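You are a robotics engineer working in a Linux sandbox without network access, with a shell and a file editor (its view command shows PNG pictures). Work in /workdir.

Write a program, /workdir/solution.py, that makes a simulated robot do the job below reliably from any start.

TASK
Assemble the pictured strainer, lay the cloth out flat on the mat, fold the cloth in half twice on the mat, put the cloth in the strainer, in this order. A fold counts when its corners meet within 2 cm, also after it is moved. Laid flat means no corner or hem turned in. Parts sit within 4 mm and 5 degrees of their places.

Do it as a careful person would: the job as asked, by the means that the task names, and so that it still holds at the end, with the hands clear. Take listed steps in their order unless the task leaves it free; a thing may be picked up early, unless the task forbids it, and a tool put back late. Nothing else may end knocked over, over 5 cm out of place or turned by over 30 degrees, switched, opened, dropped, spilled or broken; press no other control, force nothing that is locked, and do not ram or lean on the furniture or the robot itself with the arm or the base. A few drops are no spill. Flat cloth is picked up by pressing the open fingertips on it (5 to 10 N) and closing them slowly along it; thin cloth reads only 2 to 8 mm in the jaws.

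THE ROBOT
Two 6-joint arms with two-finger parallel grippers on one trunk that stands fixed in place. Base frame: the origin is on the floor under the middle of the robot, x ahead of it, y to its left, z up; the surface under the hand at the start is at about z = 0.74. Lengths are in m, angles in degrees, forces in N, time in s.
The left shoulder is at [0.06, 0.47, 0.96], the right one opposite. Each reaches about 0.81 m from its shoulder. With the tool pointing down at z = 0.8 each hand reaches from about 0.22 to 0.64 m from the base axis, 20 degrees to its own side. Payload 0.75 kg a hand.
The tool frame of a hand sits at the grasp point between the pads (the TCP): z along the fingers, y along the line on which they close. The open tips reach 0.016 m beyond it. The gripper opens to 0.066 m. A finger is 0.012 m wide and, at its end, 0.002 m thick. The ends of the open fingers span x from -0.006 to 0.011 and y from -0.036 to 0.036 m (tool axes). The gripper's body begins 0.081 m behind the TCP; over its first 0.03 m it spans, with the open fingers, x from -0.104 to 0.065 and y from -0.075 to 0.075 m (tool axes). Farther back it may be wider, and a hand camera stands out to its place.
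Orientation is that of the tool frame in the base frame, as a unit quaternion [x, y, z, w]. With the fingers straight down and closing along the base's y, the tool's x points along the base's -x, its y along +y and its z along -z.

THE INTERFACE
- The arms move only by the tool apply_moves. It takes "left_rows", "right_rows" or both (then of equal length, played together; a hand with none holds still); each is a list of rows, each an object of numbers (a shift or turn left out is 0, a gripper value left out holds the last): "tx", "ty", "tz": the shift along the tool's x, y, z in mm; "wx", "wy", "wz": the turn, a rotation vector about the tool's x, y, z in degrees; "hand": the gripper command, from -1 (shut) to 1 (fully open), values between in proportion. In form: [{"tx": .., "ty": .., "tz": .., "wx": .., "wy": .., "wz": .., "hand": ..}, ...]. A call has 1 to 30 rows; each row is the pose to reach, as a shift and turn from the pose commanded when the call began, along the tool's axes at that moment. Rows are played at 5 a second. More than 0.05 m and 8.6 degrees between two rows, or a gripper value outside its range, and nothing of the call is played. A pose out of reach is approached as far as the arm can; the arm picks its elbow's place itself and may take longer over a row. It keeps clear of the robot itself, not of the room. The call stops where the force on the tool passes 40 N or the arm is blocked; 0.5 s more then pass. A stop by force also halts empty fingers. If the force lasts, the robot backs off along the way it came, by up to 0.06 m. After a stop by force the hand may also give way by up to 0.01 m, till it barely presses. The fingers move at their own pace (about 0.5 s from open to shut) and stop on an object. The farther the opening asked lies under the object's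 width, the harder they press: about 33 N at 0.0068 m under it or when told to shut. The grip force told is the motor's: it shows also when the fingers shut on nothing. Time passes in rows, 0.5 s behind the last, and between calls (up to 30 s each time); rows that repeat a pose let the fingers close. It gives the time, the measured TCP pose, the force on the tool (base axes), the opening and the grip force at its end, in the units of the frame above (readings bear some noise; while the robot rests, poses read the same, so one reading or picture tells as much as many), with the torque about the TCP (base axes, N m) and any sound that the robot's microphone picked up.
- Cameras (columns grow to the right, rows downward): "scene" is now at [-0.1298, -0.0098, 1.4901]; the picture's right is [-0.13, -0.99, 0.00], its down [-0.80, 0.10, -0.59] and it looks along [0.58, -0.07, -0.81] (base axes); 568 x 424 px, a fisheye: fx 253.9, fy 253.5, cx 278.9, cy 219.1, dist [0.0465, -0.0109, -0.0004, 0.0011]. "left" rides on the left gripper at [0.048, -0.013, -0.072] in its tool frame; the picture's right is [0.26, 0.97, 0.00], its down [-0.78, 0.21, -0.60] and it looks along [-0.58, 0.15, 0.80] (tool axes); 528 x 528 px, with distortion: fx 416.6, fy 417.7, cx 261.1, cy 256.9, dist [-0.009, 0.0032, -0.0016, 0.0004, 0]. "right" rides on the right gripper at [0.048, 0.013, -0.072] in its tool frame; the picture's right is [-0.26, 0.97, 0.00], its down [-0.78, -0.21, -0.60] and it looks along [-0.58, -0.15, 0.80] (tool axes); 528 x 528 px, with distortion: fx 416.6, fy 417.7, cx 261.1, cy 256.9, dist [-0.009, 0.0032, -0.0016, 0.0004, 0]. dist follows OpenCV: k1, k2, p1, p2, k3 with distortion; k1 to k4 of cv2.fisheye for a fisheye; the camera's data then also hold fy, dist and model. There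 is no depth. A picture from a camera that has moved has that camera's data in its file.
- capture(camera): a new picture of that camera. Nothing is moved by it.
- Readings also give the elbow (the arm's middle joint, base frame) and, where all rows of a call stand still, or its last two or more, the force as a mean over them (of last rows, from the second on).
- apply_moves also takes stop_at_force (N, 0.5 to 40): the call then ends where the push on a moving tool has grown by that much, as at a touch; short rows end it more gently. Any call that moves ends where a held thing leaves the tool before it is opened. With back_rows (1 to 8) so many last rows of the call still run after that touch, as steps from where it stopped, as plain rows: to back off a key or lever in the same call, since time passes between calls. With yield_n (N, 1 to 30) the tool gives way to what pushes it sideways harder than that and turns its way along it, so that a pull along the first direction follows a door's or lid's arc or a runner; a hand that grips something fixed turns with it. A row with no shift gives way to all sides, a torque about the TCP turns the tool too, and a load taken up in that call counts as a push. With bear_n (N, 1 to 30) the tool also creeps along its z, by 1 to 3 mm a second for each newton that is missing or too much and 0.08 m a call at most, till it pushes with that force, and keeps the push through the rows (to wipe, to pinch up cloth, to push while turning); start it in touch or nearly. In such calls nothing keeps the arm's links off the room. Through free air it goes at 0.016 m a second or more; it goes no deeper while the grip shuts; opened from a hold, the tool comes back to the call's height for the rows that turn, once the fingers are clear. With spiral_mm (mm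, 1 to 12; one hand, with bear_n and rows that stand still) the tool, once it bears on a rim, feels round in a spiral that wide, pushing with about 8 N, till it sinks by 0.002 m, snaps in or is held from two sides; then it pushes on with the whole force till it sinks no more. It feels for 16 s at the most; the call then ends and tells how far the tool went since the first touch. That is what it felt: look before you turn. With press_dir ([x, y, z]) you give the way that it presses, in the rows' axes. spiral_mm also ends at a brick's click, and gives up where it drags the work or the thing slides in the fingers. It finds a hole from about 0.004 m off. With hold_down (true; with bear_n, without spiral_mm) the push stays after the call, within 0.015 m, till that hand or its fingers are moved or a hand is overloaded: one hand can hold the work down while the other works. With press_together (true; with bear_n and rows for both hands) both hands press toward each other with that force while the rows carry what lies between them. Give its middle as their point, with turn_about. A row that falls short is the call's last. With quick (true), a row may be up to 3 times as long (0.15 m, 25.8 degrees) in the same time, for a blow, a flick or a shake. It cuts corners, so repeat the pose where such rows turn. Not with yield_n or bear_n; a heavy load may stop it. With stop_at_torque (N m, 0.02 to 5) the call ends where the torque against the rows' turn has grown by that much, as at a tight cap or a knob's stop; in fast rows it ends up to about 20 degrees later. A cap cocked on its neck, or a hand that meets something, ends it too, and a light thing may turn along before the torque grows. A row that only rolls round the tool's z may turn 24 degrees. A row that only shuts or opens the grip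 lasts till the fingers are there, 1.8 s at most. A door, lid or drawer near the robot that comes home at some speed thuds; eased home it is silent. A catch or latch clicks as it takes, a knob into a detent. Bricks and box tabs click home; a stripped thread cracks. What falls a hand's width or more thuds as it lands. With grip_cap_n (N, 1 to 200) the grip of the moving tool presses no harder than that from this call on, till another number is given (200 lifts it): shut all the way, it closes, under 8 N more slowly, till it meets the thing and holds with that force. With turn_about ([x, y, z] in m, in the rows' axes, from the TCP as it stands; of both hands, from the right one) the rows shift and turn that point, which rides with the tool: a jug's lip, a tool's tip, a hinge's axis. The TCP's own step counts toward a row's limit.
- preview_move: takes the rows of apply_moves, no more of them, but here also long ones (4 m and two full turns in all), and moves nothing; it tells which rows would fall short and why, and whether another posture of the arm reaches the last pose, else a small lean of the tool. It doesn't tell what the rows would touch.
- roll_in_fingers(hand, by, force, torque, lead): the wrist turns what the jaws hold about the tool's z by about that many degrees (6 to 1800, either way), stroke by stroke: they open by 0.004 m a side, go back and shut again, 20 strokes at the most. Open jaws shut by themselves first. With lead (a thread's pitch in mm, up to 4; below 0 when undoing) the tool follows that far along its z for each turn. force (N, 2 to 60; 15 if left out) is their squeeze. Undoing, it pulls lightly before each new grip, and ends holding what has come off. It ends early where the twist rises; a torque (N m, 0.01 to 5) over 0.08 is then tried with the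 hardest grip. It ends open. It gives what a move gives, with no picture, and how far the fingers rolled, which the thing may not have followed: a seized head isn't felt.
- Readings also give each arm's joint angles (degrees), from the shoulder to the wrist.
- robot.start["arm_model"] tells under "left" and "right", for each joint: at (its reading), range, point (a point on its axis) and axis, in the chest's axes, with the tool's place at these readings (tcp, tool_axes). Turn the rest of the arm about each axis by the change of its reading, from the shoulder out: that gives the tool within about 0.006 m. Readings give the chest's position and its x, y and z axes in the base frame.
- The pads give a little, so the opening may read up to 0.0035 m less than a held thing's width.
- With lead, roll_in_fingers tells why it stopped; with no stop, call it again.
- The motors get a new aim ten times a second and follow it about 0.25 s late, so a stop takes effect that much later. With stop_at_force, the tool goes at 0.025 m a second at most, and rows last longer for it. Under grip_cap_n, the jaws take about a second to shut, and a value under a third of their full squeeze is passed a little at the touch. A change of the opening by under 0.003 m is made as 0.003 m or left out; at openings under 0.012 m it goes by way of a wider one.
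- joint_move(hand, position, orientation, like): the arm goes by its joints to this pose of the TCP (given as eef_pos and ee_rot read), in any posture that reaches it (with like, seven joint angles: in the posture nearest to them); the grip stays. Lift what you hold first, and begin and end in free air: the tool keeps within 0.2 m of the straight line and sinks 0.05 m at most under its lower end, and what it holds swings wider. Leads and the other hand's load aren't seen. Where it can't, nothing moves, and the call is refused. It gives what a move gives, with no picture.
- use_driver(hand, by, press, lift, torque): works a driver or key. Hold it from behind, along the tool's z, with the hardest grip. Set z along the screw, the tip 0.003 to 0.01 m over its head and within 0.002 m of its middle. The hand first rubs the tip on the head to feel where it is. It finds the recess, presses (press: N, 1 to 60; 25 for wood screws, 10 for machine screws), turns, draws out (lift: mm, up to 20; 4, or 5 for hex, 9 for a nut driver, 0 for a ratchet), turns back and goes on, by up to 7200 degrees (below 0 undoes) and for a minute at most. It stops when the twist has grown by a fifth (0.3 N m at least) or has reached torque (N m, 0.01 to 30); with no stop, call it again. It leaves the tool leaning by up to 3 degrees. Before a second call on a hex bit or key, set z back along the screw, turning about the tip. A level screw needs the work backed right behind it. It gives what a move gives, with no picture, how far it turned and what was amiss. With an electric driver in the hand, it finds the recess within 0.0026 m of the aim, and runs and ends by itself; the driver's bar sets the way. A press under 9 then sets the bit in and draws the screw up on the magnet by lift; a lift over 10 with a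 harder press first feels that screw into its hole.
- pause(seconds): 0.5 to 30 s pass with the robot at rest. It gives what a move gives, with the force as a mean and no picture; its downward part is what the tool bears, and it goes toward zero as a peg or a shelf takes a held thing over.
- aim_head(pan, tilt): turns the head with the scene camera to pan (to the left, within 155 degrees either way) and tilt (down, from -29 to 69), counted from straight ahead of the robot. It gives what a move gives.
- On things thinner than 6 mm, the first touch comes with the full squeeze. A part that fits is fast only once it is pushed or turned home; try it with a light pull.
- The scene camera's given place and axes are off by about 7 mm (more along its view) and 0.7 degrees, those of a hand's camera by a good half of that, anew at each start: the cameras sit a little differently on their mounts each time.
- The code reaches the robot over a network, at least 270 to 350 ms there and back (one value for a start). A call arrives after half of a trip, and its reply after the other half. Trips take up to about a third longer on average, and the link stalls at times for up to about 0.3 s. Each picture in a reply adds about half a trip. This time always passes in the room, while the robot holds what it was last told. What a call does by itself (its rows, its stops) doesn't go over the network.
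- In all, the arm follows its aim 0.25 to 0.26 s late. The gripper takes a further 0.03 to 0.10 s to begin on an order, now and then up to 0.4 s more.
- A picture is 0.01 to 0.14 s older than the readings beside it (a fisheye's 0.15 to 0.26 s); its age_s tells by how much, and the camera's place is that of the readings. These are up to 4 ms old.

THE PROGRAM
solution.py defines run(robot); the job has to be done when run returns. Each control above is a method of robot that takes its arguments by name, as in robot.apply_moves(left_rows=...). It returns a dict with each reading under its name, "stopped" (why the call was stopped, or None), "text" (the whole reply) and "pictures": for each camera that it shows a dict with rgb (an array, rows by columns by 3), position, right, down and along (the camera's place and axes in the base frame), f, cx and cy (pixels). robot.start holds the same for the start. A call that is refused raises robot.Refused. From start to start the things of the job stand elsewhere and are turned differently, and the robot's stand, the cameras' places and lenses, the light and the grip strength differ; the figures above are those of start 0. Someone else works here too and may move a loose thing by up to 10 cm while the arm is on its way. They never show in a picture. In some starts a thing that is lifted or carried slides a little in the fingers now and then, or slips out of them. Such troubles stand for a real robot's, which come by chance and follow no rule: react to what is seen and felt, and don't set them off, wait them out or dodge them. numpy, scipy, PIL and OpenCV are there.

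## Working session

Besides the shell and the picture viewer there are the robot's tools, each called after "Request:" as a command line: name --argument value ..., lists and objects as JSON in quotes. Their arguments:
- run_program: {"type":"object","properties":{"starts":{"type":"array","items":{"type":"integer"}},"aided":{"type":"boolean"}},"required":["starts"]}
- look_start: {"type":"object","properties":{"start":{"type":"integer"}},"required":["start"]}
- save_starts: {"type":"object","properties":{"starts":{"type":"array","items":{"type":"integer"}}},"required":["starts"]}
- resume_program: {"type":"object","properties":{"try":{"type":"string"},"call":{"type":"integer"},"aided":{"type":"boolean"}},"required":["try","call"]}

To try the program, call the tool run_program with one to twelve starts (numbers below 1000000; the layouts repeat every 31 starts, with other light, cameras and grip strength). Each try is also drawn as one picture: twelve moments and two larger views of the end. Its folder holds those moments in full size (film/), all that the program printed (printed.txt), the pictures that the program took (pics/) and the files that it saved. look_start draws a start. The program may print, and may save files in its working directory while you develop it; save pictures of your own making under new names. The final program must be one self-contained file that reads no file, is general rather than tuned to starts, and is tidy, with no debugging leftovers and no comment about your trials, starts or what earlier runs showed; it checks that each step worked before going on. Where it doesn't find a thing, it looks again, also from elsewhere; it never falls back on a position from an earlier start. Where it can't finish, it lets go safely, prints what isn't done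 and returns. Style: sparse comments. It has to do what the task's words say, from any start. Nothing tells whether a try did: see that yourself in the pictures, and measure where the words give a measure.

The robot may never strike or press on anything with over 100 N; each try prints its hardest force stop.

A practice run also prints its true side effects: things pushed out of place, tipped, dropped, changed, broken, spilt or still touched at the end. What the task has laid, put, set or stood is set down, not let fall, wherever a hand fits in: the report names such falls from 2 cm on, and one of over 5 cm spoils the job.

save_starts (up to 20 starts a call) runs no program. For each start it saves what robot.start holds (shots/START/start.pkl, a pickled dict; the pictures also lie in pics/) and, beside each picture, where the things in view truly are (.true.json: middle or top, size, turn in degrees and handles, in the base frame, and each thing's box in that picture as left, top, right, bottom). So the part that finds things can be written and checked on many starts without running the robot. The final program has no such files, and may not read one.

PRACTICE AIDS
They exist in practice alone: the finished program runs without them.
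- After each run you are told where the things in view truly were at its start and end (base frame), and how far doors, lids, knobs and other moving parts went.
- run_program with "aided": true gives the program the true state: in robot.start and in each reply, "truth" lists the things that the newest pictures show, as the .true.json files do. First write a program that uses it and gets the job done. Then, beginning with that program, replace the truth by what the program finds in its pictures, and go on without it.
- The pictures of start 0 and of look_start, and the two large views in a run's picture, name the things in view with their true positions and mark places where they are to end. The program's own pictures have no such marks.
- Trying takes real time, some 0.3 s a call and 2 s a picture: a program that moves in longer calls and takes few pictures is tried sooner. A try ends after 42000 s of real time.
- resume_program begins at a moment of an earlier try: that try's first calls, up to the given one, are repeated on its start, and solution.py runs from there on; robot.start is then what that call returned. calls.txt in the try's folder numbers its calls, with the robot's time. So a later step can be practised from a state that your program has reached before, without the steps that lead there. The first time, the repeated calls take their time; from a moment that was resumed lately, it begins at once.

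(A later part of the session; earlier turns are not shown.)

```bash
cd /workdir && ls && wc -l src/* && cat src/70_cloth.py
```

```text
an1.py
an10.py
an11.py
an12.py
an13.py
an14.py
an15.py
an16.py
an17.py
an18.py
an19.py
an2.py
an20.py
an21.py
an22.py
an23.py
an24.py
an25.py
an26.py
an27.py
an28.py
an29.py
an3.py
an30.py
an31.py
an32.py
an4.py
an40.py
an41.py
an42.py
an43.py
an44.py
an45.py
an46.py
an47.py
an48.py
an49.py
an5.py
an50.py
an51.py
an52.py
an53.py
an54.py
an55.py
an56.py
an57.py
an6.py
an7.py
an8.py
an9.py
ba.py
build.py
calls.py
cv1.py
draw
dry.py
dry10.py
dry2.py
dry3.py
dry4.py
dry5.py
dry6.py
dry7.py
dry8.py
dry9.py
ds.py
ds2.py
ed.py
exp
fit1.py
fit2.py
geo.py
held
kin.py
lint.py
mkset.py
mont.py
pics
pp.py
pv.py
replay.py
rr.sh
runs
set
shots
show_truth.py
snap.py
solution.py
sp.py
src
src_v008
src_v009
src_v018
src_v019
src_v020
src_v022
src_v023
src_v024
src_v025
src_v026
src_v033
src_v034
src_v036
src_v037
start0
state
sumr.py
sv.py
t1.py
t10.py
t11.py
t2.py
t3.py
t4.py
t5.py
t6.py
t7.py
t8.py
t9.py
t_rails.py
v
x_base.py
zc.py
   212 src/10_core.py
   143 src/15_shapes.py
   378 src/20_arm.py
   138 src/30_calibration.py
   161 src/40_parts.py
   452 src/50_assembly.py
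   179 src/60_cloth_vision.py
   354 src/70_cloth.py
   285 src/75_spread.py
   316 src/78_fold.py
   253 src/85_dbg.py
    39 src/90_main.py
  2910 total


# ---------------------------------------------------------------- handling the cloth

PRESS = 6.0
EMPTY = 0.0007
FIRM = 0.0014
LEANS = np.array([np.zeros(3)] + [toward(way) * size for size in range(4, 62, 4) for way in range(0, 360, 30)])
# The open fingertips close along a heading and meet at the spot, while the hand slides that way by so much.
# Slack is how far the heading may be changed; another try is made so much farther along it.
Pinch = collections.namedtuple('Pinch', 'spot closing opening slide slack creep press', defaults=(0, 0, 0, PRESS))
# Letting go: the hands' lean, how far they open, how far they then sweep on, and how far they rise while opening.
Release = collections.namedtuple('Release', 'lean opening sweep lift')
PLAIN, LOW, SWEEP = Release(0, 0.03, 0, 0), Release(0, 0.04, 0, -0.007), Release(30, 0.016, 0.028, 0.005)


def upright(T):
    """A tool's lean, as a rotation vector in degrees, and its orientation without it."""
    lean = unit(np.cross(T[:3, 2], UP)) * np.degrees(np.arccos(min(1, -T[2, 2])))
    return lean, turn(-np.radians(lean)) @ T[:3, :3]


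def pairings(options):
    """Choices of one (cost, poses...) for each arm in which the arms keep apart: their costs and first poses, cheapest first."""
    for choice in sorted(itertools.product(*options.values()), key=lambda c: sum(option[0] for option in c)):
        poses = {arm: option[1] for arm, option in zip(options, choice)}
        if len(choice) == 1 or (all(hand_gap(A, B) > 0.011 for A, B in zip(choice[0][1:], choice[1][1:]))
                                and arm_gap({arm: arm.reach(T, margin=-3) for arm, T in poses.items()}) > 0.008):
            yield sum(option[0] for option in choice), poses


def together(options):
    return next(pairings(options), (np.inf, None))


def part(routes, first, end=None):
    return {arm: route[first:end] for arm, route in routes.items()}


def stage(routes, index):
    return {arm: route[index] for arm, route in routes.items()}


def standing(point, R, opening):
    """The pose in which the lowest edge of the fingertips is as high as the point below their middle."""
    return pose(point + UP * (0.006 * abs(R[2, 0]) + opening / 2 * abs(R[2, 1])) - R[:, 2] * TIP, R)


class Handling:
    """Looking at, pinching, carrying and releasing cloth with one hand or both."""

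    def __init__(self, rig, mat, sieve):
        self.rig, self.mat = rig, mat
        self.middle = mat[:3, 3]
        self.note_strainer(sieve)

    def note_strainer(self, sieve):
        dish = sieve @ inverse(SIEVE_SEAT)
        self.sieve = sieve
        self.obstacles = [(DISH, dish), (SIEVE, sieve)] + [(RAIL, dish @ seat) for seat in RAIL_SEATS]

    def ground(self, p):
        if square_distance(self.sieve, p) < 0.101:
            return self.sieve[2, 3] + MESH_HEIGHT
        return MAT_TOP if square_distance(self.mat, p) < MAT_HALF else TABLE

    def crowding(self, T):
        """A cost for a hand close to the strainer, the table or what stands behind the mat; infinite if too close."""
        body = apply(T, HAND.points)
        low = body[body[:, 2] < 0.85]
        room = body[body[:, 0] > 0.22, 2].min(initial=1) - MAT_TOP + 0.005
        if len(low):
            room = min([room] + [shape.distance(S, low) for shape, S in self.obstacles])
        behind = body[body[:, 1] < self.middle[1] + 0.3] - self.middle
        beyond = (behind[:, 0] - MAT_HALF - 0.15 * behind[:, 2]).max(initial=0)
        return np.inf if room < 0.003 else 100 * (max(0, 0.012 - room) + beyond)

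    # ------------------------------------------------------------ looking

    def viewpoints(self, arm, centre, radius, yaws):
        """Costs and poses from which the hand camera sees a circle on the table, steeply and whole."""
        marks = centre + np.array([toward(way) * radius * size for way in range(0, 360, 30) for size in (0.6, 1)])
        found = []
        for yaw, lean, row in itertools.product(yaws, range(-18, 31, 6), (-0.2, -0.1, 0)):
            T = arm.viewpoint(centre, tool_down(yaw, lean), 0.12 + 1.7 * radius, row)
            if T[2, 3] > SAFE_HEIGHT + 0.05 and arm.reach(T, margin=4) is not None:
                own = apply(inverse(T @ arm.mount), marks)
                seen = View.sample(~arm.fingers, own[:, :2] / own[:, 2:] * arm.lens[0] + arm.lens[1])
                found.append((lean / 20 + 10 * (1 - seen.mean()) + self.crowding(T), T))
        return sorted(found, key=lambda option: option[0])[:20]

    def look(self, centre, radius=0.19):
        """Two pictures of the cloth's place: one from each free hand, or both from the hand that gets there."""
        centre = at(centre, self.ground(centre))
        options = {arm: self.viewpoints(arm, centre, radius, arm.bearing(centre) * np.array([1, 0.6, 0.2]))
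                   for arm in self.rig.arms if arm not in self.rig.holding}
        options = {arm: found for arm, found in options.items() if found}
        if len(options) == 2 and abs(centre[1]) < 0.2 and together(options)[1]:
            self.rig.go(together(options)[1])
            return Sight([self.rig.look(arm) for arm in options], centre)
        views = []
        for arm in sorted(options, key=lambda arm: options[arm][0][0] - arm.side * centre[1] * 10)[:1]:
            turned = [] if self.rig.holding else -arm.side * np.array([55, 43])
            for found in (options[arm], self.viewpoints(arm, centre, radius, turned)):
                for _, T in found[:1]:
                    self.rig.go({arm: T})
                    views.append(self.rig.look(arm))
        if not views:
            raise Failed('no hand camera gets to see the cloth')
        return Sight(views, centre)

    def find(self, guess=None, radius=0.19):
        """A sight of the whole cloth."""
        def places():
            if guess is not None:
                yield guess
            self.rig.park()
            yield from cloth_places(self.rig.look())
            yield from (self.middle + [dx, dy, 0] for dx, dy in ((0.08, 0.33), (0, 0), (-0.05, -0.325), (0, 0.55)))

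        for place in places():
            with contextlib.suppress(Failed):
                sight = self.look(place, radius)
                if sight.found and not sight.whole:
                    sight = self.look(sight.middle, 0.22)
                if sight.found:
                    return sight
        raise Failed('the cloth was not found')

    # ------------------------------------------------------------ planning

    def grips(self, arm, pinch, flip):
        """Costs and tool poses for the pinch, with the hand camera on one side of the closing line."""
        found, others = [], [other.tool(other.goal) for other in self.rig.holding]
        for swerve, lean in itertools.product(np.arange(-pinch.slack, pinch.slack + 1, 15), range(-44, 45, 4)):
            closing = pinch.closing + swerve
            end = standing(at(pinch.spot, self.ground(pinch.spot)), tool_down(closing + flip, lean), pinch.opening)
            T = shifted(end, -toward(pinch.closing) * pinch.slide)
            if all(arm.reach(S, margin=2) is not None for S in (T, backed(T, 0.05), end)) and all(hand_gap(T, S) > 0.015 for S in others):
                cost = abs(swerve) / 15 + abs(lean) / 20 + abs(wrap(closing + flip - arm.bearing(pinch.spot))) / 120 + self.crowding(T)
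                found += [(cost, T, end)] * bool(cost < np.inf and self.crowding(end) < np.inf)
        return found

    def holds(self, arm, point, before, swing, lean):
        """Costs and poses with the fingertips at point that follow the pose before, turned by swing and leaned as wanted."""
        leaned, R = upright(before)
        roll = arm.reach(before, margin=-3)[5]
        twists = (0, 9, -9) if abs(roll) > 2.6 else (0,)
        costs = norm(LEANS - lean) / 10 + (norm(LEANS - leaned) / 12) ** 2
        for i, twist in itertools.product(np.argsort(costs), twists):
            S = turn(np.radians(LEANS[i])) @ spin(swing + twist) @ R
            T = pose(point - S[:, 2] * TIP, S)
            joints = arm.reach(T, margin=2)
            if joints is not None and abs(joints[5] - roll) < 2.8 and self.crowding(T) < 2:
                yield costs[i] + abs(twist) / 10, T, nudged(before, difference(T, before) / 2)

    def plan(self, poses, routes, turns=None, lean=0):
        """Cost and routes of poses that take the fingertips through the points, turning them about the vertical by so many degrees."""
        begin = {arm: arm.reach(T, margin=-3) for arm, T in poses.items()}
        if any(q is None for q in begin.values()):
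            return np.inf, None
        total, legs = 0, []
        for i in range(len(next(iter(routes.values())))):
            for count in (1, 20, 90):
                cost, leg = together({arm: list(itertools.islice(self.holds(
                    arm, np.array(routes[arm][i], float), T, np.diff(turns[arm], prepend=0)[i] if turns else 0, lean), count))
                    for arm, T in poses.items()})
                if leg:
                    break
            else:
                dbg('no leg', i, [routes[arm][i] for arm in routes]) if os.environ.get('LEGS') else None  # DBG
                return np.inf, None
            total, poses, legs = total + cost, leg, legs + [leg]
        planned = {arm: [leg[arm] for leg in legs] for arm in poses}
        try:
            self.rig.lines(planned, 0.03, begin)
        except Failed:
            return np.inf, None
        return total / len(legs), planned

    def choose(self, pinches, routes=None, turns=None):
        """The cost and the poses of the best way to make the pinches and then follow the routes."""
        options = {(arm, flip): self.grips(arm, pinch, flip) for arm, pinch in pinches.items() for flip in (90, -90)}
        best = np.inf, None
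        for flips in itertools.product((90, -90), repeat=len(pinches)):
            for cost, poses in itertools.islice(pairings({arm: options[arm, flip] for arm, flip in zip(pinches, flips)}), 0, 12, 4):
                if cost < best[0] and self.way_up(poses):
                    cost += self.plan(poses, routes, turns)[0] if routes else 0
                    best = min(best, (cost, poses), key=lambda b: b[0])
                    if cost < np.inf:
                        break
        return best

    # ------------------------------------------------------------ touching

    def way_up(self, poses, sweep=np.zeros(3)):
        """Routes that take the hands from these poses, after a level sweep, up to a safe height."""
        routes = {}
        for arm, T in poses.items():
            p, back = tips(T) + sweep, at(-T[:3, 2], 0)
            routes[arm] = [p, p + back * 0.02 + UP * 0.035, at(p + back * 0.06, max(SAFE_HEIGHT, p[2] + 0.06))][0 if sweep.any() else 1:]
        return self.plan(poses, routes)[1]

    def come_down(self, poses, ends, openings):
        """Bring the hands from above, the way they would leave the poses, to the ends; a hand that has no part makes room."""
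        rig, above = self.rig, self.way_up(poses)
        if not above:
            raise Failed('the hands do not get down to the cloth')
        if len(poses) + len(rig.holding) == 1:
            rig.park(rig.other(*poses))
        rig.go(stage(above, -1), openings)
        return rig.follow({arm: [above[arm][0], T] for arm, T in ends.items()}, 0.025)

    def pinch(self, pinches, poses, least=FIRM, tries=3, most=FULL_OPEN):
        """Come down on the cloth and pinch it; a hand that gets too little tries again, wider. True if every hand holds some.

        A hand that reads more than most has caught several layers: it tries again, narrower.
        """
        rig, arms = self.rig, list(poses)
        self.come_down(poses, {arm: backed(T, 0.016) for arm, T in poses.items()}, {arm: pinches[arm].opening for arm in arms})
        rig.holding += arms
        for left in reversed(range(tries)):
            if rig.stopped or not self.gather(pinches, poses):
                return False
            if max(arm.width for arm in arms) > most:
                wider, most = -0.012, FULL_OPEN
            else:
                wider, arms = 0.012, [arm for arm in arms if arm.width < least]
            if not arms or not left:
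                break
            pinches = {arm: pinches[arm]._replace(spot=pinches[arm].spot + toward(pinches[arm].closing) * pinches[arm].creep,
                                                  opening=min(pinches[arm].opening + wider, FULL_OPEN)) for arm in arms}
            poses = {arm: shifted(poses[arm], toward(pinches[arm].closing) * pinches[arm].creep) for arm in arms}
            rig.follow({arm: [shifted(arm.tool(arm.goal), UP * 0.004)] for arm in arms}, widths=dict.fromkeys(arms, 0.02))
            rig.follow({arm: [backed(T, 0.016)] for arm, T in poses.items()}, 0.008, widths={arm: pinches[arm].opening for arm in arms})
        return self.has_cloth()

    def smooth(self, strokes, height):
        """Stroke outward over a corner with each shut hand, at that height, press it down and draw it on by the stroke's slide."""
        poses = self.choose(strokes)[1]
        if not poses:
            raise Failed('the hands do not reach the cloth\'s corners')
        begin = {arm: shifted(T, UP * height - toward(strokes[arm].closing) * 0.03) for arm, T in poses.items()}
        done = (self.come_down(begin, begin, 0.0) and self.rig.follow({arm: [shifted(T, UP * height)] for arm, T in poses.items()}, 0.008)
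                and self.gather(strokes, poses))
        self.withdraw(list(poses))
        return done

    def creep(self, routes):
        """Follow the routes in short moves, taking out after each what the joints have lagged."""
        paths = self.rig.lines(routes, 0.0075)
        for i in range(len(next(iter(paths.values())))):
            if not self.rig.play(part(paths, i, i + 1), stop_at_force=25):
                return False
            dbg('creep', [(mm(difference(arm.tool(), arm.tool(arm.goal)))[:3].tolist(), dbg_lower_tip(arm)) for arm in paths])  # DBG
            for arm in paths:
                arm.bias = arm.bias + 0.7 * np.clip(arm.goal - arm.q, -0.02, 0.02)
        return True

    def drag(self, routes, opening):
        """Press the fingertips on the cloth at the first poses and draw it through the others, making up for the arms' lag."""
        rig, arms, begin = self.rig, list(routes), stage(routes, 0)
        done = self.come_down(begin, {arm: shifted(T, UP * 0.016) for arm, T in begin.items()}, opening)
        rig.settle(arms, 0.002, 1, 2)
        lead = dict.fromkeys(arms, np.zeros(3))
        for i in [*range(len(routes[arms[0]])), -1]:
            poses = stage(routes, i)
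            done = done and rig.follow({arm: [shifted(T, lead[arm])] for arm, T in poses.items()}, 0.008, forces=dict.fromkeys(arms, -4.5 * UP))
            lead = {arm: np.clip(lead[arm] + 0.5 * at(tips(T) - tips(arm.tool()), 0), -0.015, 0.015) for arm, T in poses.items()}
            dbg('drawn', i, [(mm(tips(arm.tool()) - tips(T)).tolist(), last_force(arm)) for arm, T in poses.items()]); dbg_layers('D', self)  # DBG
        rig.follow({arm: [shifted(arm.tool(), UP * z) for z in (0.002, 0.02)] for arm in arms}, 0.01)
        self.withdraw(arms)
        return done

    def draw(self, spots, middles, swings):
        """Draw the cloth with a shut hand on each spot, so that its middle passes through the points, turned by the swings."""
        pinches = {arm: Pinch(spot, heading(spot - middles[0]), 0, slack=90) for arm, spot in spots.items()}
        points = {arm: [at(p + spin(s) @ (spot - middles[0]), MAT_TOP + 0.008) for p, s in zip(middles[1:], swings[1:])] for arm, spot in spots.items()}
        turns = dict.fromkeys(spots, swings[1:])
        poses = self.choose(pinches, points, turns)[1]
        if not poses:
            raise Failed('the hands do not reach across the cloth')
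        routes = self.plan(poses, points, turns)[1]
        dbg('draw', [[int(norm(upright(T)[0])) for T in [poses[arm]] + route] for arm, route in routes.items()])  # DBG
        return self.drag({arm: [standing(at(tips(T), MAT_TOP + 0.002), T[:3, :3], 0.004) for T in [poses[arm]] + route] for arm, route in routes.items()}, 0.0)

    def gather(self, pinches, poses):
        """Press the open fingertips down and close them slowly."""
        rig, arms = self.rig, list(poses)
        rig.settle(arms, 0.002, 1, 2)
        if not rig.follow({arm: [shifted(T, -UP * 0.001)] for arm, T in poses.items()}, 0.006):
            return False
        rig.play({arm: [arm.goal] * 2 for arm in arms}, None, {arm: np.outer([0.5, 1], -pinches[arm].press * UP) for arm in arms})
        dbg('pressed', [(arm.name, mm(difference(arm.tool(), T)), last_force(arm), np.round(T[:3, 0], 1), int(norm(upright(T)[0]))) for arm, T in poses.items()])  # DBG
        shares = np.linspace(0, 1, 6)[1:]
        slides = {arm: toward(pinches[arm].closing) * pinches[arm].slide for arm in arms}
        routes = {arm: [shifted(T, slides[arm] * s) for s in shares] for arm, T in poses.items()}
        forces = {arm: 50 * slides[arm] - pinches[arm].press * UP for arm in arms}
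        done = rig.play(rig.lines(routes, 0.05), {arm: pinches[arm].opening * (1 - shares) for arm in arms}, forces)
        if not done and 'left the tool' in rig.stopped:
            # A first wrinkle that slips from between the fingers ends the call early.
            done = rig.follow(part(routes, -1), widths=dict.fromkeys(arms, 0), forces=forces)
        dbg('pinched', [(arm.name, arm.width, mm(difference(arm.tool(), routes[arm][-1]))[:3]) for arm in arms], [round(pinches[arm].opening * 1000) for arm in arms])  # DBG
        return done

    def has_cloth(self):
        return not self.rig.stopped and all(arm.width > EMPTY for arm in self.rig.holding)

    def held_at(self):
        return {arm: tips(arm.tool(arm.goal)) for arm in self.rig.holding}

    def carry(self, routes, turns=None, step=0.025, lean=0):
        """Take the fingertips through the routes. True if the cloth is still held at the end."""
        planned = self.plan({arm: arm.tool(arm.goal) for arm in routes}, routes, turns, lean)[1]
        if not planned:
            raise Failed('the hands do not reach the cloth\'s place')
        self.rig.follow(planned, step)
        return self.has_cloth()

    def release(self, style=PLAIN, way=np.zeros(3), keep=()):
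        """Open while the hands move along way, which unrolls the pinched hem, and rise. The arms in keep hold on."""
        rig = self.rig
        poses, rig.holding = {arm: arm.tool(arm.goal) for arm in rig.holding if arm not in keep}, list(keep)
        way = way * (style.sweep > 0)
        ends = self.plan(poses, {arm: [tips(T) + way * style.opening / 2 + UP * style.lift] for arm, T in poses.items()})[1]
        paths = rig.lines({arm: [nudged(T, difference(ends[arm][0] if ends else T, T) * s) for s in (1 / 3, 2 / 3, 1)] for arm, T in poses.items()}, 0.05)
        rig.play(paths, {arm: np.linspace(0, style.opening, len(path) + 1)[1:] for arm, path in paths.items()})
        self.withdraw(list(poses), way * style.sweep)

    def withdraw(self, arms, sweep=np.zeros(3)):
        poses = {arm: arm.tool(arm.goal) for arm in arms}
        straight = {arm: [shifted(T, UP * 0.1)] for arm, T in poses.items()}
        self.rig.follow(self.way_up(poses, sweep) or self.way_up(poses) or straight, 0.018)

    def put_down(self):
        """Lower whatever the hands still hold, and let go."""
        points = self.held_at()
        with contextlib.suppress(Failed):
            if max(p[2] for p in points.values()) > MAT_TOP + 0.03:
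                low = {arm: np.clip(at(p, 0), self.middle + [-0.12, -0.12, 0.02], self.middle + [0.1, 0.35, 0.02]) for arm, p in points.items()}
                self.carry({arm: [at(low[arm], p[2]), low[arm]] for arm, p in points.items()})
        self.release()

    def attempt(self, step, *arguments):
        """Run a step; what it leaves in the hands is put down. True if it came to its end."""
        done = False
        dbg_time(); dbg('STEP', step.__name__)  # DBG
        with contextlib.suppress(Failed, self.rig.robot.Refused):
            step = dbg_trouble(step)  # DBG
            done = step(*arguments)
        if self.rig.holding:
            self.put_down()
        dbg('DONE', step.__name__, done, dbg_widths(self))  # DBG
        return done
```

```bash
cd /workdir && cat src/78_fold.py
```

```text
# ---------------------------------------------------------------- folding and stowing the cloth

HALF_SIDE, PLEAT = 0.138, 0.015
# Layers are clamped between the fingers, BITE deep, where they overhang the mat's near edge and leave a gap above the table.
BITE = 0.022
OVERHANG = 0.033
TWO_LAYERS, FOUR_LAYERS = 0.002, 0.003
# The lower fingertip's way: how far in from the cloth's rim, how high above the table, and the share of the full opening.
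WAY_UNDER = [(-0.04, 0.13, 1), (-0.036, 0.008, 1), (-0.02, 0.003, 1), (-0.008, 0.0016, 1), (0.007, 0.0016, 1), (0.012, 0.006, 1),
             (0.018, 0.011, 1), (BITE + 0.006, 0.01, 1), (BITE, 0.01, 1)]
WAY_SHUT = [(BITE, 0.01 + 0.003 * s, 1 - s) for s in (0.25, 0.5, 0.7, 0.85, 1)]
# Lean, pitch and skew of a hand that reaches in from its side.
ATTITUDES = np.array(list(itertools.product(range(10, 61, 5), range(-20, 41, 5), range(-30, 41, 5))), float)
STRIP_HEADING, CORNER_HEADING = 6, -147


def landing(end, way, length, drag):
    """A way for the fingertips that lays hanging cloth down so that it trails behind them."""
    s = np.linspace(0, 1, 8)[:, None]
    path = end - way * (length + drag) * (1 - s) + UP * (length - 0.004) * (1 - 0.25 * s - 0.75 * s ** 2.5)
    return [path[0] + UP * 0.03, *path]


def sideways(arm, point, roll, lean, pitch, skew):
    """The pose of a hand that reaches in from its side, with the fingers above each other, rolled over away from the robot."""
    R = spin(-arm.side * skew) @ tool_down(0, lean, -90 * arm.side) @ turn(-UP * arm.side * np.radians(roll)) @ turn([0, np.radians(pitch), 0])
    return pose(point - R[:, 2] * TIP, R)


def is_folded(sight, times, ease):
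    """Whether the footprint is that of the cloth folded once or twice with its edges together, give or take ease."""
    if not sight.found:
        return False
    _, sides, stray = sight.rectangle()
    dbg('folded?', times, sight.area, np.round(sides * 1000), stray)  # DBG
    short, long = np.sort(sides).reshape(2, 2)
    if times == 1:
        return np.abs(short - 0.1375).max() < 0.0095 + ease and np.abs(long - 0.276).max() < 0.014 + ease and stray < 0.0155 + ease
    return np.abs(sides - 0.1405).max() < 0.0125 + ease and stray < 0.0135 + ease


class Laundry(Spreading):
    def __init__(self, rig, mat, sieve):
        super().__init__(rig, mat, sieve)
        # The strip lies as far from the strainer as the right hand reaches.
        y = self.middle[1]
        self.strip_y = y + max(-0.03 - 0.22 * y, -0.055) + (spin(STRIP_HEADING) @ [SIDE / 2, SIDE / 4, 0])[1]
        # Where the free corners of the folded cloth were left.
        self.loose = None
        self.last_seen = None

    def see(self, place, radius):
        self.last_seen = self.find(place, radius)
        dbg_layers('seen', self)  # DBG
        return self.last_seen

    def find_strainer(self):
        rig, known = self.rig, self.sieve
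        for lean in (-18, 0):
            views = rig.look_at(rig.right, known[:3, 3] + UP * 0.036, 0, lean, 0.38, -0.2)
            seen = find_sieve(views, known[:3, 3], known[2, 3]) if views else None
            if seen is not None:
                dbg('strainer', mm(difference(seen, known)))  # DBG
                self.note_strainer(pose(seen[:3, 3], spin(wrap(heading(seen[:, 0]) - heading(known[:, 0]), 90)) @ known[:3, :3]))
                return True
        return False

    def edge_x(self, y):
        return apply(self.mat, [-MAT_HALF, y - self.middle[1], 0])[0]

    # ------------------------------------------------------------ clamping

    def clamp_route(self, arm, near, far):
        """Poses that slide the lower finger under the rim from near to far and bring the other down on it; also the hand's skew."""
        rim = near + (far - near) * (self.edge_x(near[1]) - 0.008 - near[0]) / (far - near)[0]
        for lean, skew in itertools.product((55, 50, 45, 40), range(0, 26, 5)):
            across = spin(-arm.side * skew) @ [0, -arm.side * np.cos(np.radians(lean)), np.sin(np.radians(lean))]
            poses = [sideways(arm, at(rim, TABLE + z) - self.mat[:3, 1] * arm.side * inward + across * (share * FULL_OPEN / 2 + 0.002), 0, lean, 0, skew)
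                     for inward, z, share in WAY_UNDER + WAY_SHUT]
            if all(arm.reach(T, margin=2) is not None and self.crowding(T) < 0.9 for T in poses):
                dbg('clamp', arm.name, lean, skew, tips(poses[-1]))  # DBG
                return poses, skew
        raise Failed('the hands do not reach the mat\'s edge')

    def squeeze(self, routes, marks):
        paths = self.rig.lines(routes, 0.05)
        shares = np.interp(np.linspace(0, len(marks) - 1, len(next(iter(paths.values())))), range(len(marks)), [mark[2] for mark in marks])
        return self.rig.play(paths, dict.fromkeys(paths, shares * FULL_OPEN))

    def clamp(self, routes, least):
        """Clamp the cloth's rims. If a hand reads less than all layers, the hands let go and back out again."""
        rig, arms, under = self.rig, list(routes), len(WAY_UNDER)
        if len(arms) == 1:
            rig.park(rig.other(*arms))
        rig.go(stage(routes, 0))
        for lift in (0, 0.001, 0.002):
            rig.follow(part(routes, 1, 2), 0.02)
            rig.settle(arms, 0.0015, 0.7, 2)
            if self.creep({arm: [shifted(T, UP * lift) for T in route[2:under]] for arm, route in routes.items()}):
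                dbg_layers('under', self); DBG['pics_on'] and rig.look(arms[0])  # DBG
                self.squeeze(part(routes, under), WAY_SHUT)
                dbg_layers('clamped', self); DBG['pics_on'] and rig.look(arms[0])  # DBG
                if not rig.stopped and min(arm.width for arm in arms) > least:
                    rig.holding = arms
                    return True
                self.squeeze({arm: route[-2:under - 2:-1] for arm, route in routes.items()}, WAY_SHUT[-2::-1] + WAY_UNDER[-1:])
                break
        rig.follow({arm: route[2::-1] for arm, route in routes.items()}, 0.012)
        dbg_layers('backed out', self)  # DBG
        return False

    def unclamp(self, routes):
        """Open a little on the way to the first poses, draw the fingers out to the second, and rise through the rest."""
        rig = self.rig
        dbg_layers('laid', self); DBG['pics_on'] and rig.look(list(routes)[0])  # DBG
        rig.holding = []
        paths = rig.lines(part(routes, 0, 1), 0.003)
        rig.play(paths, {arm: np.linspace(0, 0.016, len(path) + 1)[1:] for arm, path in paths.items()})
        dbg_layers('opened', self)  # DBG
        rig.follow(part(routes, 1, 2), 0.008)
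        dbg_layers('left', self)  # DBG
        rig.follow(part(routes, 2), 0.018)
        dbg_layers('released', self)  # DBG

    # ------------------------------------------------------------ first fold

    def fold_once(self, sight, strip):
        """Lift the cloth by a pleat in each hand, so that both halves hang, and lay it down with the fold toward the robot."""
        rig, quad = self.rig, sight.rectangle()[0]
        ends = [near + unit(far - near) * min(norm(far - near) / 2, HALF_SIDE) for near, far in (quad[[0, 3]], quad[[1, 2]])]
        along, middle = unit(ends[0] - ends[1]), np.mean(ends, 0)
        pinches = {arm: Pinch(end - along * arm.side * 0.025, heading(along) + 90, 0.04) for arm, end in zip(rig.arms, ends)}
        path = landing(strip - AWAY * (SIDE / 4 - PLEAT) + UP * 0.009, -AWAY, HALF_SIDE - PLEAT, 0.025)
        path = [middle + UP * 0.04, *np.linspace(at(middle, path[0][2]), path[0], 4), *path[1:]]
        swings = np.clip((np.arange(len(path)) - 1) / 3, 0, 1) * wrap(90 - heading(along))
        routes = {arm: [p + spin(s) @ (pinch.spot - middle) for p, s in zip(path, swings)] for arm, pinch in pinches.items()}
        turns = dict.fromkeys(pinches, swings)
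        poses = self.choose(pinches, routes, turns)[1]
        if not poses:
            raise Failed('the hands do not reach across the cloth')
        dbg_mark(self, quad)  # DBG
        if not (self.pinch(pinches, poses) and self.carry(part(routes, 0, 2), step=0.018) and self.carry(part(routes, 2, 5), part(turns, 2, 5), 0.018)):
            return False
        rig.rest(0.8)
        dbg_layers('lifted', self)  # DBG
        return self.lay(part(routes, 5), -AWAY, SWEEP)

    # ------------------------------------------------------------ second fold

    def strip_errors(self, quad):
        """How far the strip must be shifted and turned to lie along x, with the fold to the left and its near end over the mat's edge."""
        middle = quad.mean(0)
        lengthwise = max(quad[0] + quad[3] - quad[1] - quad[2], quad[2] + quad[3] - quad[0] - quad[1], key=norm) / 2
        swing = (STRIP_HEADING - heading(lengthwise) + 135) % 180 - 135
        return at([self.edge_x(self.strip_y) - OVERHANG + norm(lengthwise) / 2, self.strip_y] - middle[:2], 0), swing

    def turn_strip(self, sight):
        quad = sight.quad()
        middle, (shift, swing) = quad.mean(0), self.strip_errors(quad)
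        along = toward(STRIP_HEADING - swing)
        offset = along * 0.075 + spin(90) @ along * 0.025
        inside = AWAY * 0.035 * min(1, abs(swing) / 45)
        count = int(abs(swing) / 15) + 2
        middles = np.r_[np.linspace(middle, middle + shift + inside, count), [middle + shift + inside / 2, middle + shift]]
        dbg('turn strip', mm(shift), swing)  # DBG
        return self.draw({self.rig.left: middle + offset, self.rig.right: middle - offset}, middles, np.r_[np.linspace(0, swing, count), swing, swing])

    def rolling_route(self, arm, points, rolls, leans, skews, joints):
        """Poses through the points, as near to the wanted attitudes as the arm and the strainer allow."""
        poses, attitude = [], np.array([leans[0], 0, skews[0]])
        for point, roll, lean, skew in zip(points, rolls, leans, skews):
            costs = np.abs(ATTITUDES - [lean, 0, skew]).sum(1) + ((ATTITUDES - attitude) ** 2).sum(1) / 25
            for attitude in ATTITUDES[np.argsort(costs)[:700]]:
                T = sideways(arm, point, roll, *attitude)
                q = arm.reach(T, margin=2) if self.crowding(T) < 0.7 else None
                if q is not None and q[4] > 0.3 and np.abs(q - joints).max() < 1.3:
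                    break
            else:
                dbg('no side pose', arm.name, point, roll)  # DBG
                return None
            dbg('side', arm.name, point, int(roll), attitude, np.degrees(q).round()) if os.environ.get('LEGS') else None  # DBG
            poses, joints = poses + [T], q
        return poses

    def turnover(self, arm, start, skew, near, far):
        """Poses that take the clamped corner at near over onto the one at far, and then the hand away."""
        first, along = tips(start), unit(far - near)
        last = at(first + along * ((far + near - 2 * first) @ along + 0.002), MAT_TOP + 0.016)
        s = np.array([0.08, 0.18, 0.3, 0.42, 0.54, 0.66, 0.78, 0.9, 1])
        arc = first + (last - first) * s[:, None] + np.sin(np.pi * s)[:, None] * UP * 0.095
        away = last + [(0, arm.side * y, z) for y, z in ((-0.003, 0.005), (BITE + 0.004, 0.006), (BITE + 0.01, 0.03), (BITE + 0.01, 0.07), (BITE + 0.01, 0.11))]
        for roll in (180, 165, 150):
            rolls = roll * np.r_[s + 0.08 * np.sin(2 * np.pi * s), 1, 1, 0.9, 0.8, 0.7]
            leans, skews = [60] * 7 + [55, 50, 50, 50, 45, 40, 35], np.r_[skew + (5 - skew) * s, [5] * 5]
            route = self.rolling_route(arm, np.r_[arc, away], rolls, leans, skews, arm.reach(start, margin=0))
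            if route:
                dbg('turnover', arm.name, roll)  # DBG
                return route
        raise Failed('the hands do not reach across the cloth')

    def fold_again(self, sight, least):
        """Clamp the strip's near corners and lay them on its far ones."""
        rig, quad = self.rig, sight.quad()
        clamps, routes = {}, {}
        for arm, rim in zip(rig.arms, (quad[[0, 3]], quad[[1, 2]])):
            clamps[arm], skew = self.clamp_route(arm, *rim)
            routes[arm] = self.turnover(arm, clamps[arm][-1], skew, *rim)
        if not (self.clamp(clamps, least) and rig.follow(part(routes, 0, -5), 0.014)):
            return False
        rig.settle(rig.arms, 0.002, 1, 2)
        self.unclamp(part(routes, -5))
        return True

    def pat(self, sight):
        """Press the stack of free corners down."""
        quad = sight.quad()
        outward = unit(quad[2] - quad.mean(0))
        stroke = Pinch(quad[2] - outward * 0.02, heading(outward), 0, slack=90, press=5)
        return self.smooth({min(self.rig.arms, key=lambda arm: norm(arm.shoulder - quad[2])): stroke}, 0.013)

    def fold_twice(self, sight, ease):
        """Returns the sight of the folded cloth, or None if it has to be laid flat again."""
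        strip = self.place - AWAY * 0.03
        done = self.attempt(self.fold_once, sight, strip)
        sight = self.see(strip, 0.17 if done else 0.19)
        self.loose = sight.quad()[3] if done else None
        tolerance = 1
        for _ in range(7):
            if not is_folded(sight, 1, ease):
                break
            shift, swing = self.strip_errors(sight.quad())
            dbg('strip errors', mm(shift), swing)  # DBG
            if max(abs(shift[0]) / 0.006, abs(shift[1]) / 0.012, abs(swing) / 4) < tolerance:
                done, tolerance = self.attempt(self.fold_again, sight, TWO_LAYERS - ease / 20), 0.5
                sight = self.see(sight.middle + AWAY * 0.068, 0.12) if done else self.see(sight.middle, 0.17)
            else:
                self.attempt(self.turn_strip, sight)
                sight, tolerance = self.see(sight.middle + shift, 0.17), max(tolerance, 0.75) + 0.25
            self.loose, ease = sight.quad()[2], max(ease, 0.003)
        if sight.area > 0.36:
            return None
        self.attempt(self.pat, sight)
        return self.see(sight.middle, 0.12)

    # ------------------------------------------------------------ stowing

    def sliding_route(self, arm, spot, place, swing, yaw):
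        """Cost and poses that draw the open fingertips from the spot to the place, turning them by swing."""
        poses, cost, lean, joints = [], 0, 0, None
        for share in np.linspace(0, 1, 3 + int(abs(swing) / 25)):
            for lean in sorted(range(-28, 29, 4), key=lambda a: abs(a) + 0.5 * abs(a - lean)):
                T = standing(at(spot + (place - spot) * share ** 2, MAT_TOP + 0.004), tool_down(yaw + swing * share, lean), 0)
                q = arm.reach(T, margin=3)
                if q is not None and (joints is None or np.abs(q - joints).max() < 1) and self.crowding(T) < 0.5:
                    break
            else:
                return np.inf, arm, None
            poses, cost, joints = poses + [T], cost + abs(lean), q
        return cost, arm, poses

    def slide(self, spot, place, swing):
        options = (self.sliding_route(arm, spot, place, swing, yaw) for arm in self.rig.arms for yaw in range(0, 360, 20))
        for cost, arm, poses in sorted(options, key=lambda option: option[0]):
            if poses and self.way_up({arm: poses[0]}) and self.way_up({arm: poses[-1]}):
                dbg('slide', arm.name, cost, spot, place, swing)  # DBG
                return self.drag({arm: poses}, FULL_OPEN)
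        raise Failed('the hands do not reach across the cloth')

    def lift_into_sieve(self, sight, least):
        """Clamp the stack of free corners, and lay the cloth that hangs from it into the sieve."""
        rig, arm, way = self.rig, self.rig.right, toward(-135 + wrap(heading(self.sieve[:, 0]), 90))
        clamp = self.clamp_route(arm, *sight.quad()[1:3])[0]
        first = tips(clamp[-1])
        path = landing(self.sieve[:3, 3] + way * 0.068 + UP * (MESH_HEIGHT + 0.016), way, 0.165, 0.015)
        points = [first + [0.005, 0.005, 0.03], first + [0.03, 0.03, 0.12], at(first + [0.06, 0.04, 0], path[0][2]), path[0] + UP * 0.02, *path[1:]]
        points += [path[-1] + (0, y, z) for y, z in ((0.002, 0.004), (-BITE - 0.002, 0.016), (-BITE - 0.008, 0.04), (-BITE - 0.008, 0.11))]
        routes = self.plan({arm: clamp[-1]}, {arm: points}, None, np.cross(toward(90), UP) * 35)[1]
        if not routes:
            raise Failed('the hand does not reach into the strainer')
        dbg('leans', [int(norm(upright(T)[0])) for T in routes[arm]])  # DBG
        if not (self.clamp({arm: clamp}, least) and rig.follow(part(routes, 0, 4), 0.018)):
            return False
        rig.rest(0.8)
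        dbg_layers('hung', self); DBG['pics_on'] and rig.look()  # DBG
        if not (self.has_cloth() and rig.follow(part(routes, 4, -4), 0.016) and self.has_cloth()):
            return False
        self.unclamp(part(routes, -4))
        return True

    def stow(self, sight, ease):
        """Turn the folded cloth's free corners out over the mat's edge and lift it by them into the sieve. True if it was let go there."""
        for _ in range(7):
            quad = sight.quad()
            middle, self.loose = quad.mean(0), min(quad, key=lambda p: norm(p - self.loose))
            if not is_folded(sight, 2, ease):
                return False
            swing = (CORNER_HEADING - heading(self.loose - middle) + 160) % 360 - 160
            y, ease = self.middle[1] + 0.035, max(ease, 0.003)
            corner = spin(swing) @ (self.loose - middle)
            place = at([self.edge_x(y) - OVERHANG - 0.005 - corner[0], y], MAT_TOP)
            dbg('packet errors', mm(place - middle), swing)  # DBG
            if abs(swing) < 7 and abs(self.loose[0] - (place + corner)[0]) < 0.007 and abs(place[1] - middle[1]) < 0.02:
                if self.attempt(self.lift_into_sieve, sight, FOUR_LAYERS - ease / 20):
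                    return True
                place = middle
            elif self.attempt(self.slide, middle, place, swing):
                self.loose = place + corner
            sight = self.see(place, 0.12)
        return False

    def lies_in_sieve(self):
        sight = self.see(self.sieve[:3, 3], 0.12)
        dbg('in sieve', square_distance(self.sieve, sight.outline).max(), sight.area, is_folded(sight, 2, 0))  # DBG
        return square_distance(self.sieve, sight.outline).max() < 0.108 and 0.19 < sight.area < 0.34
```

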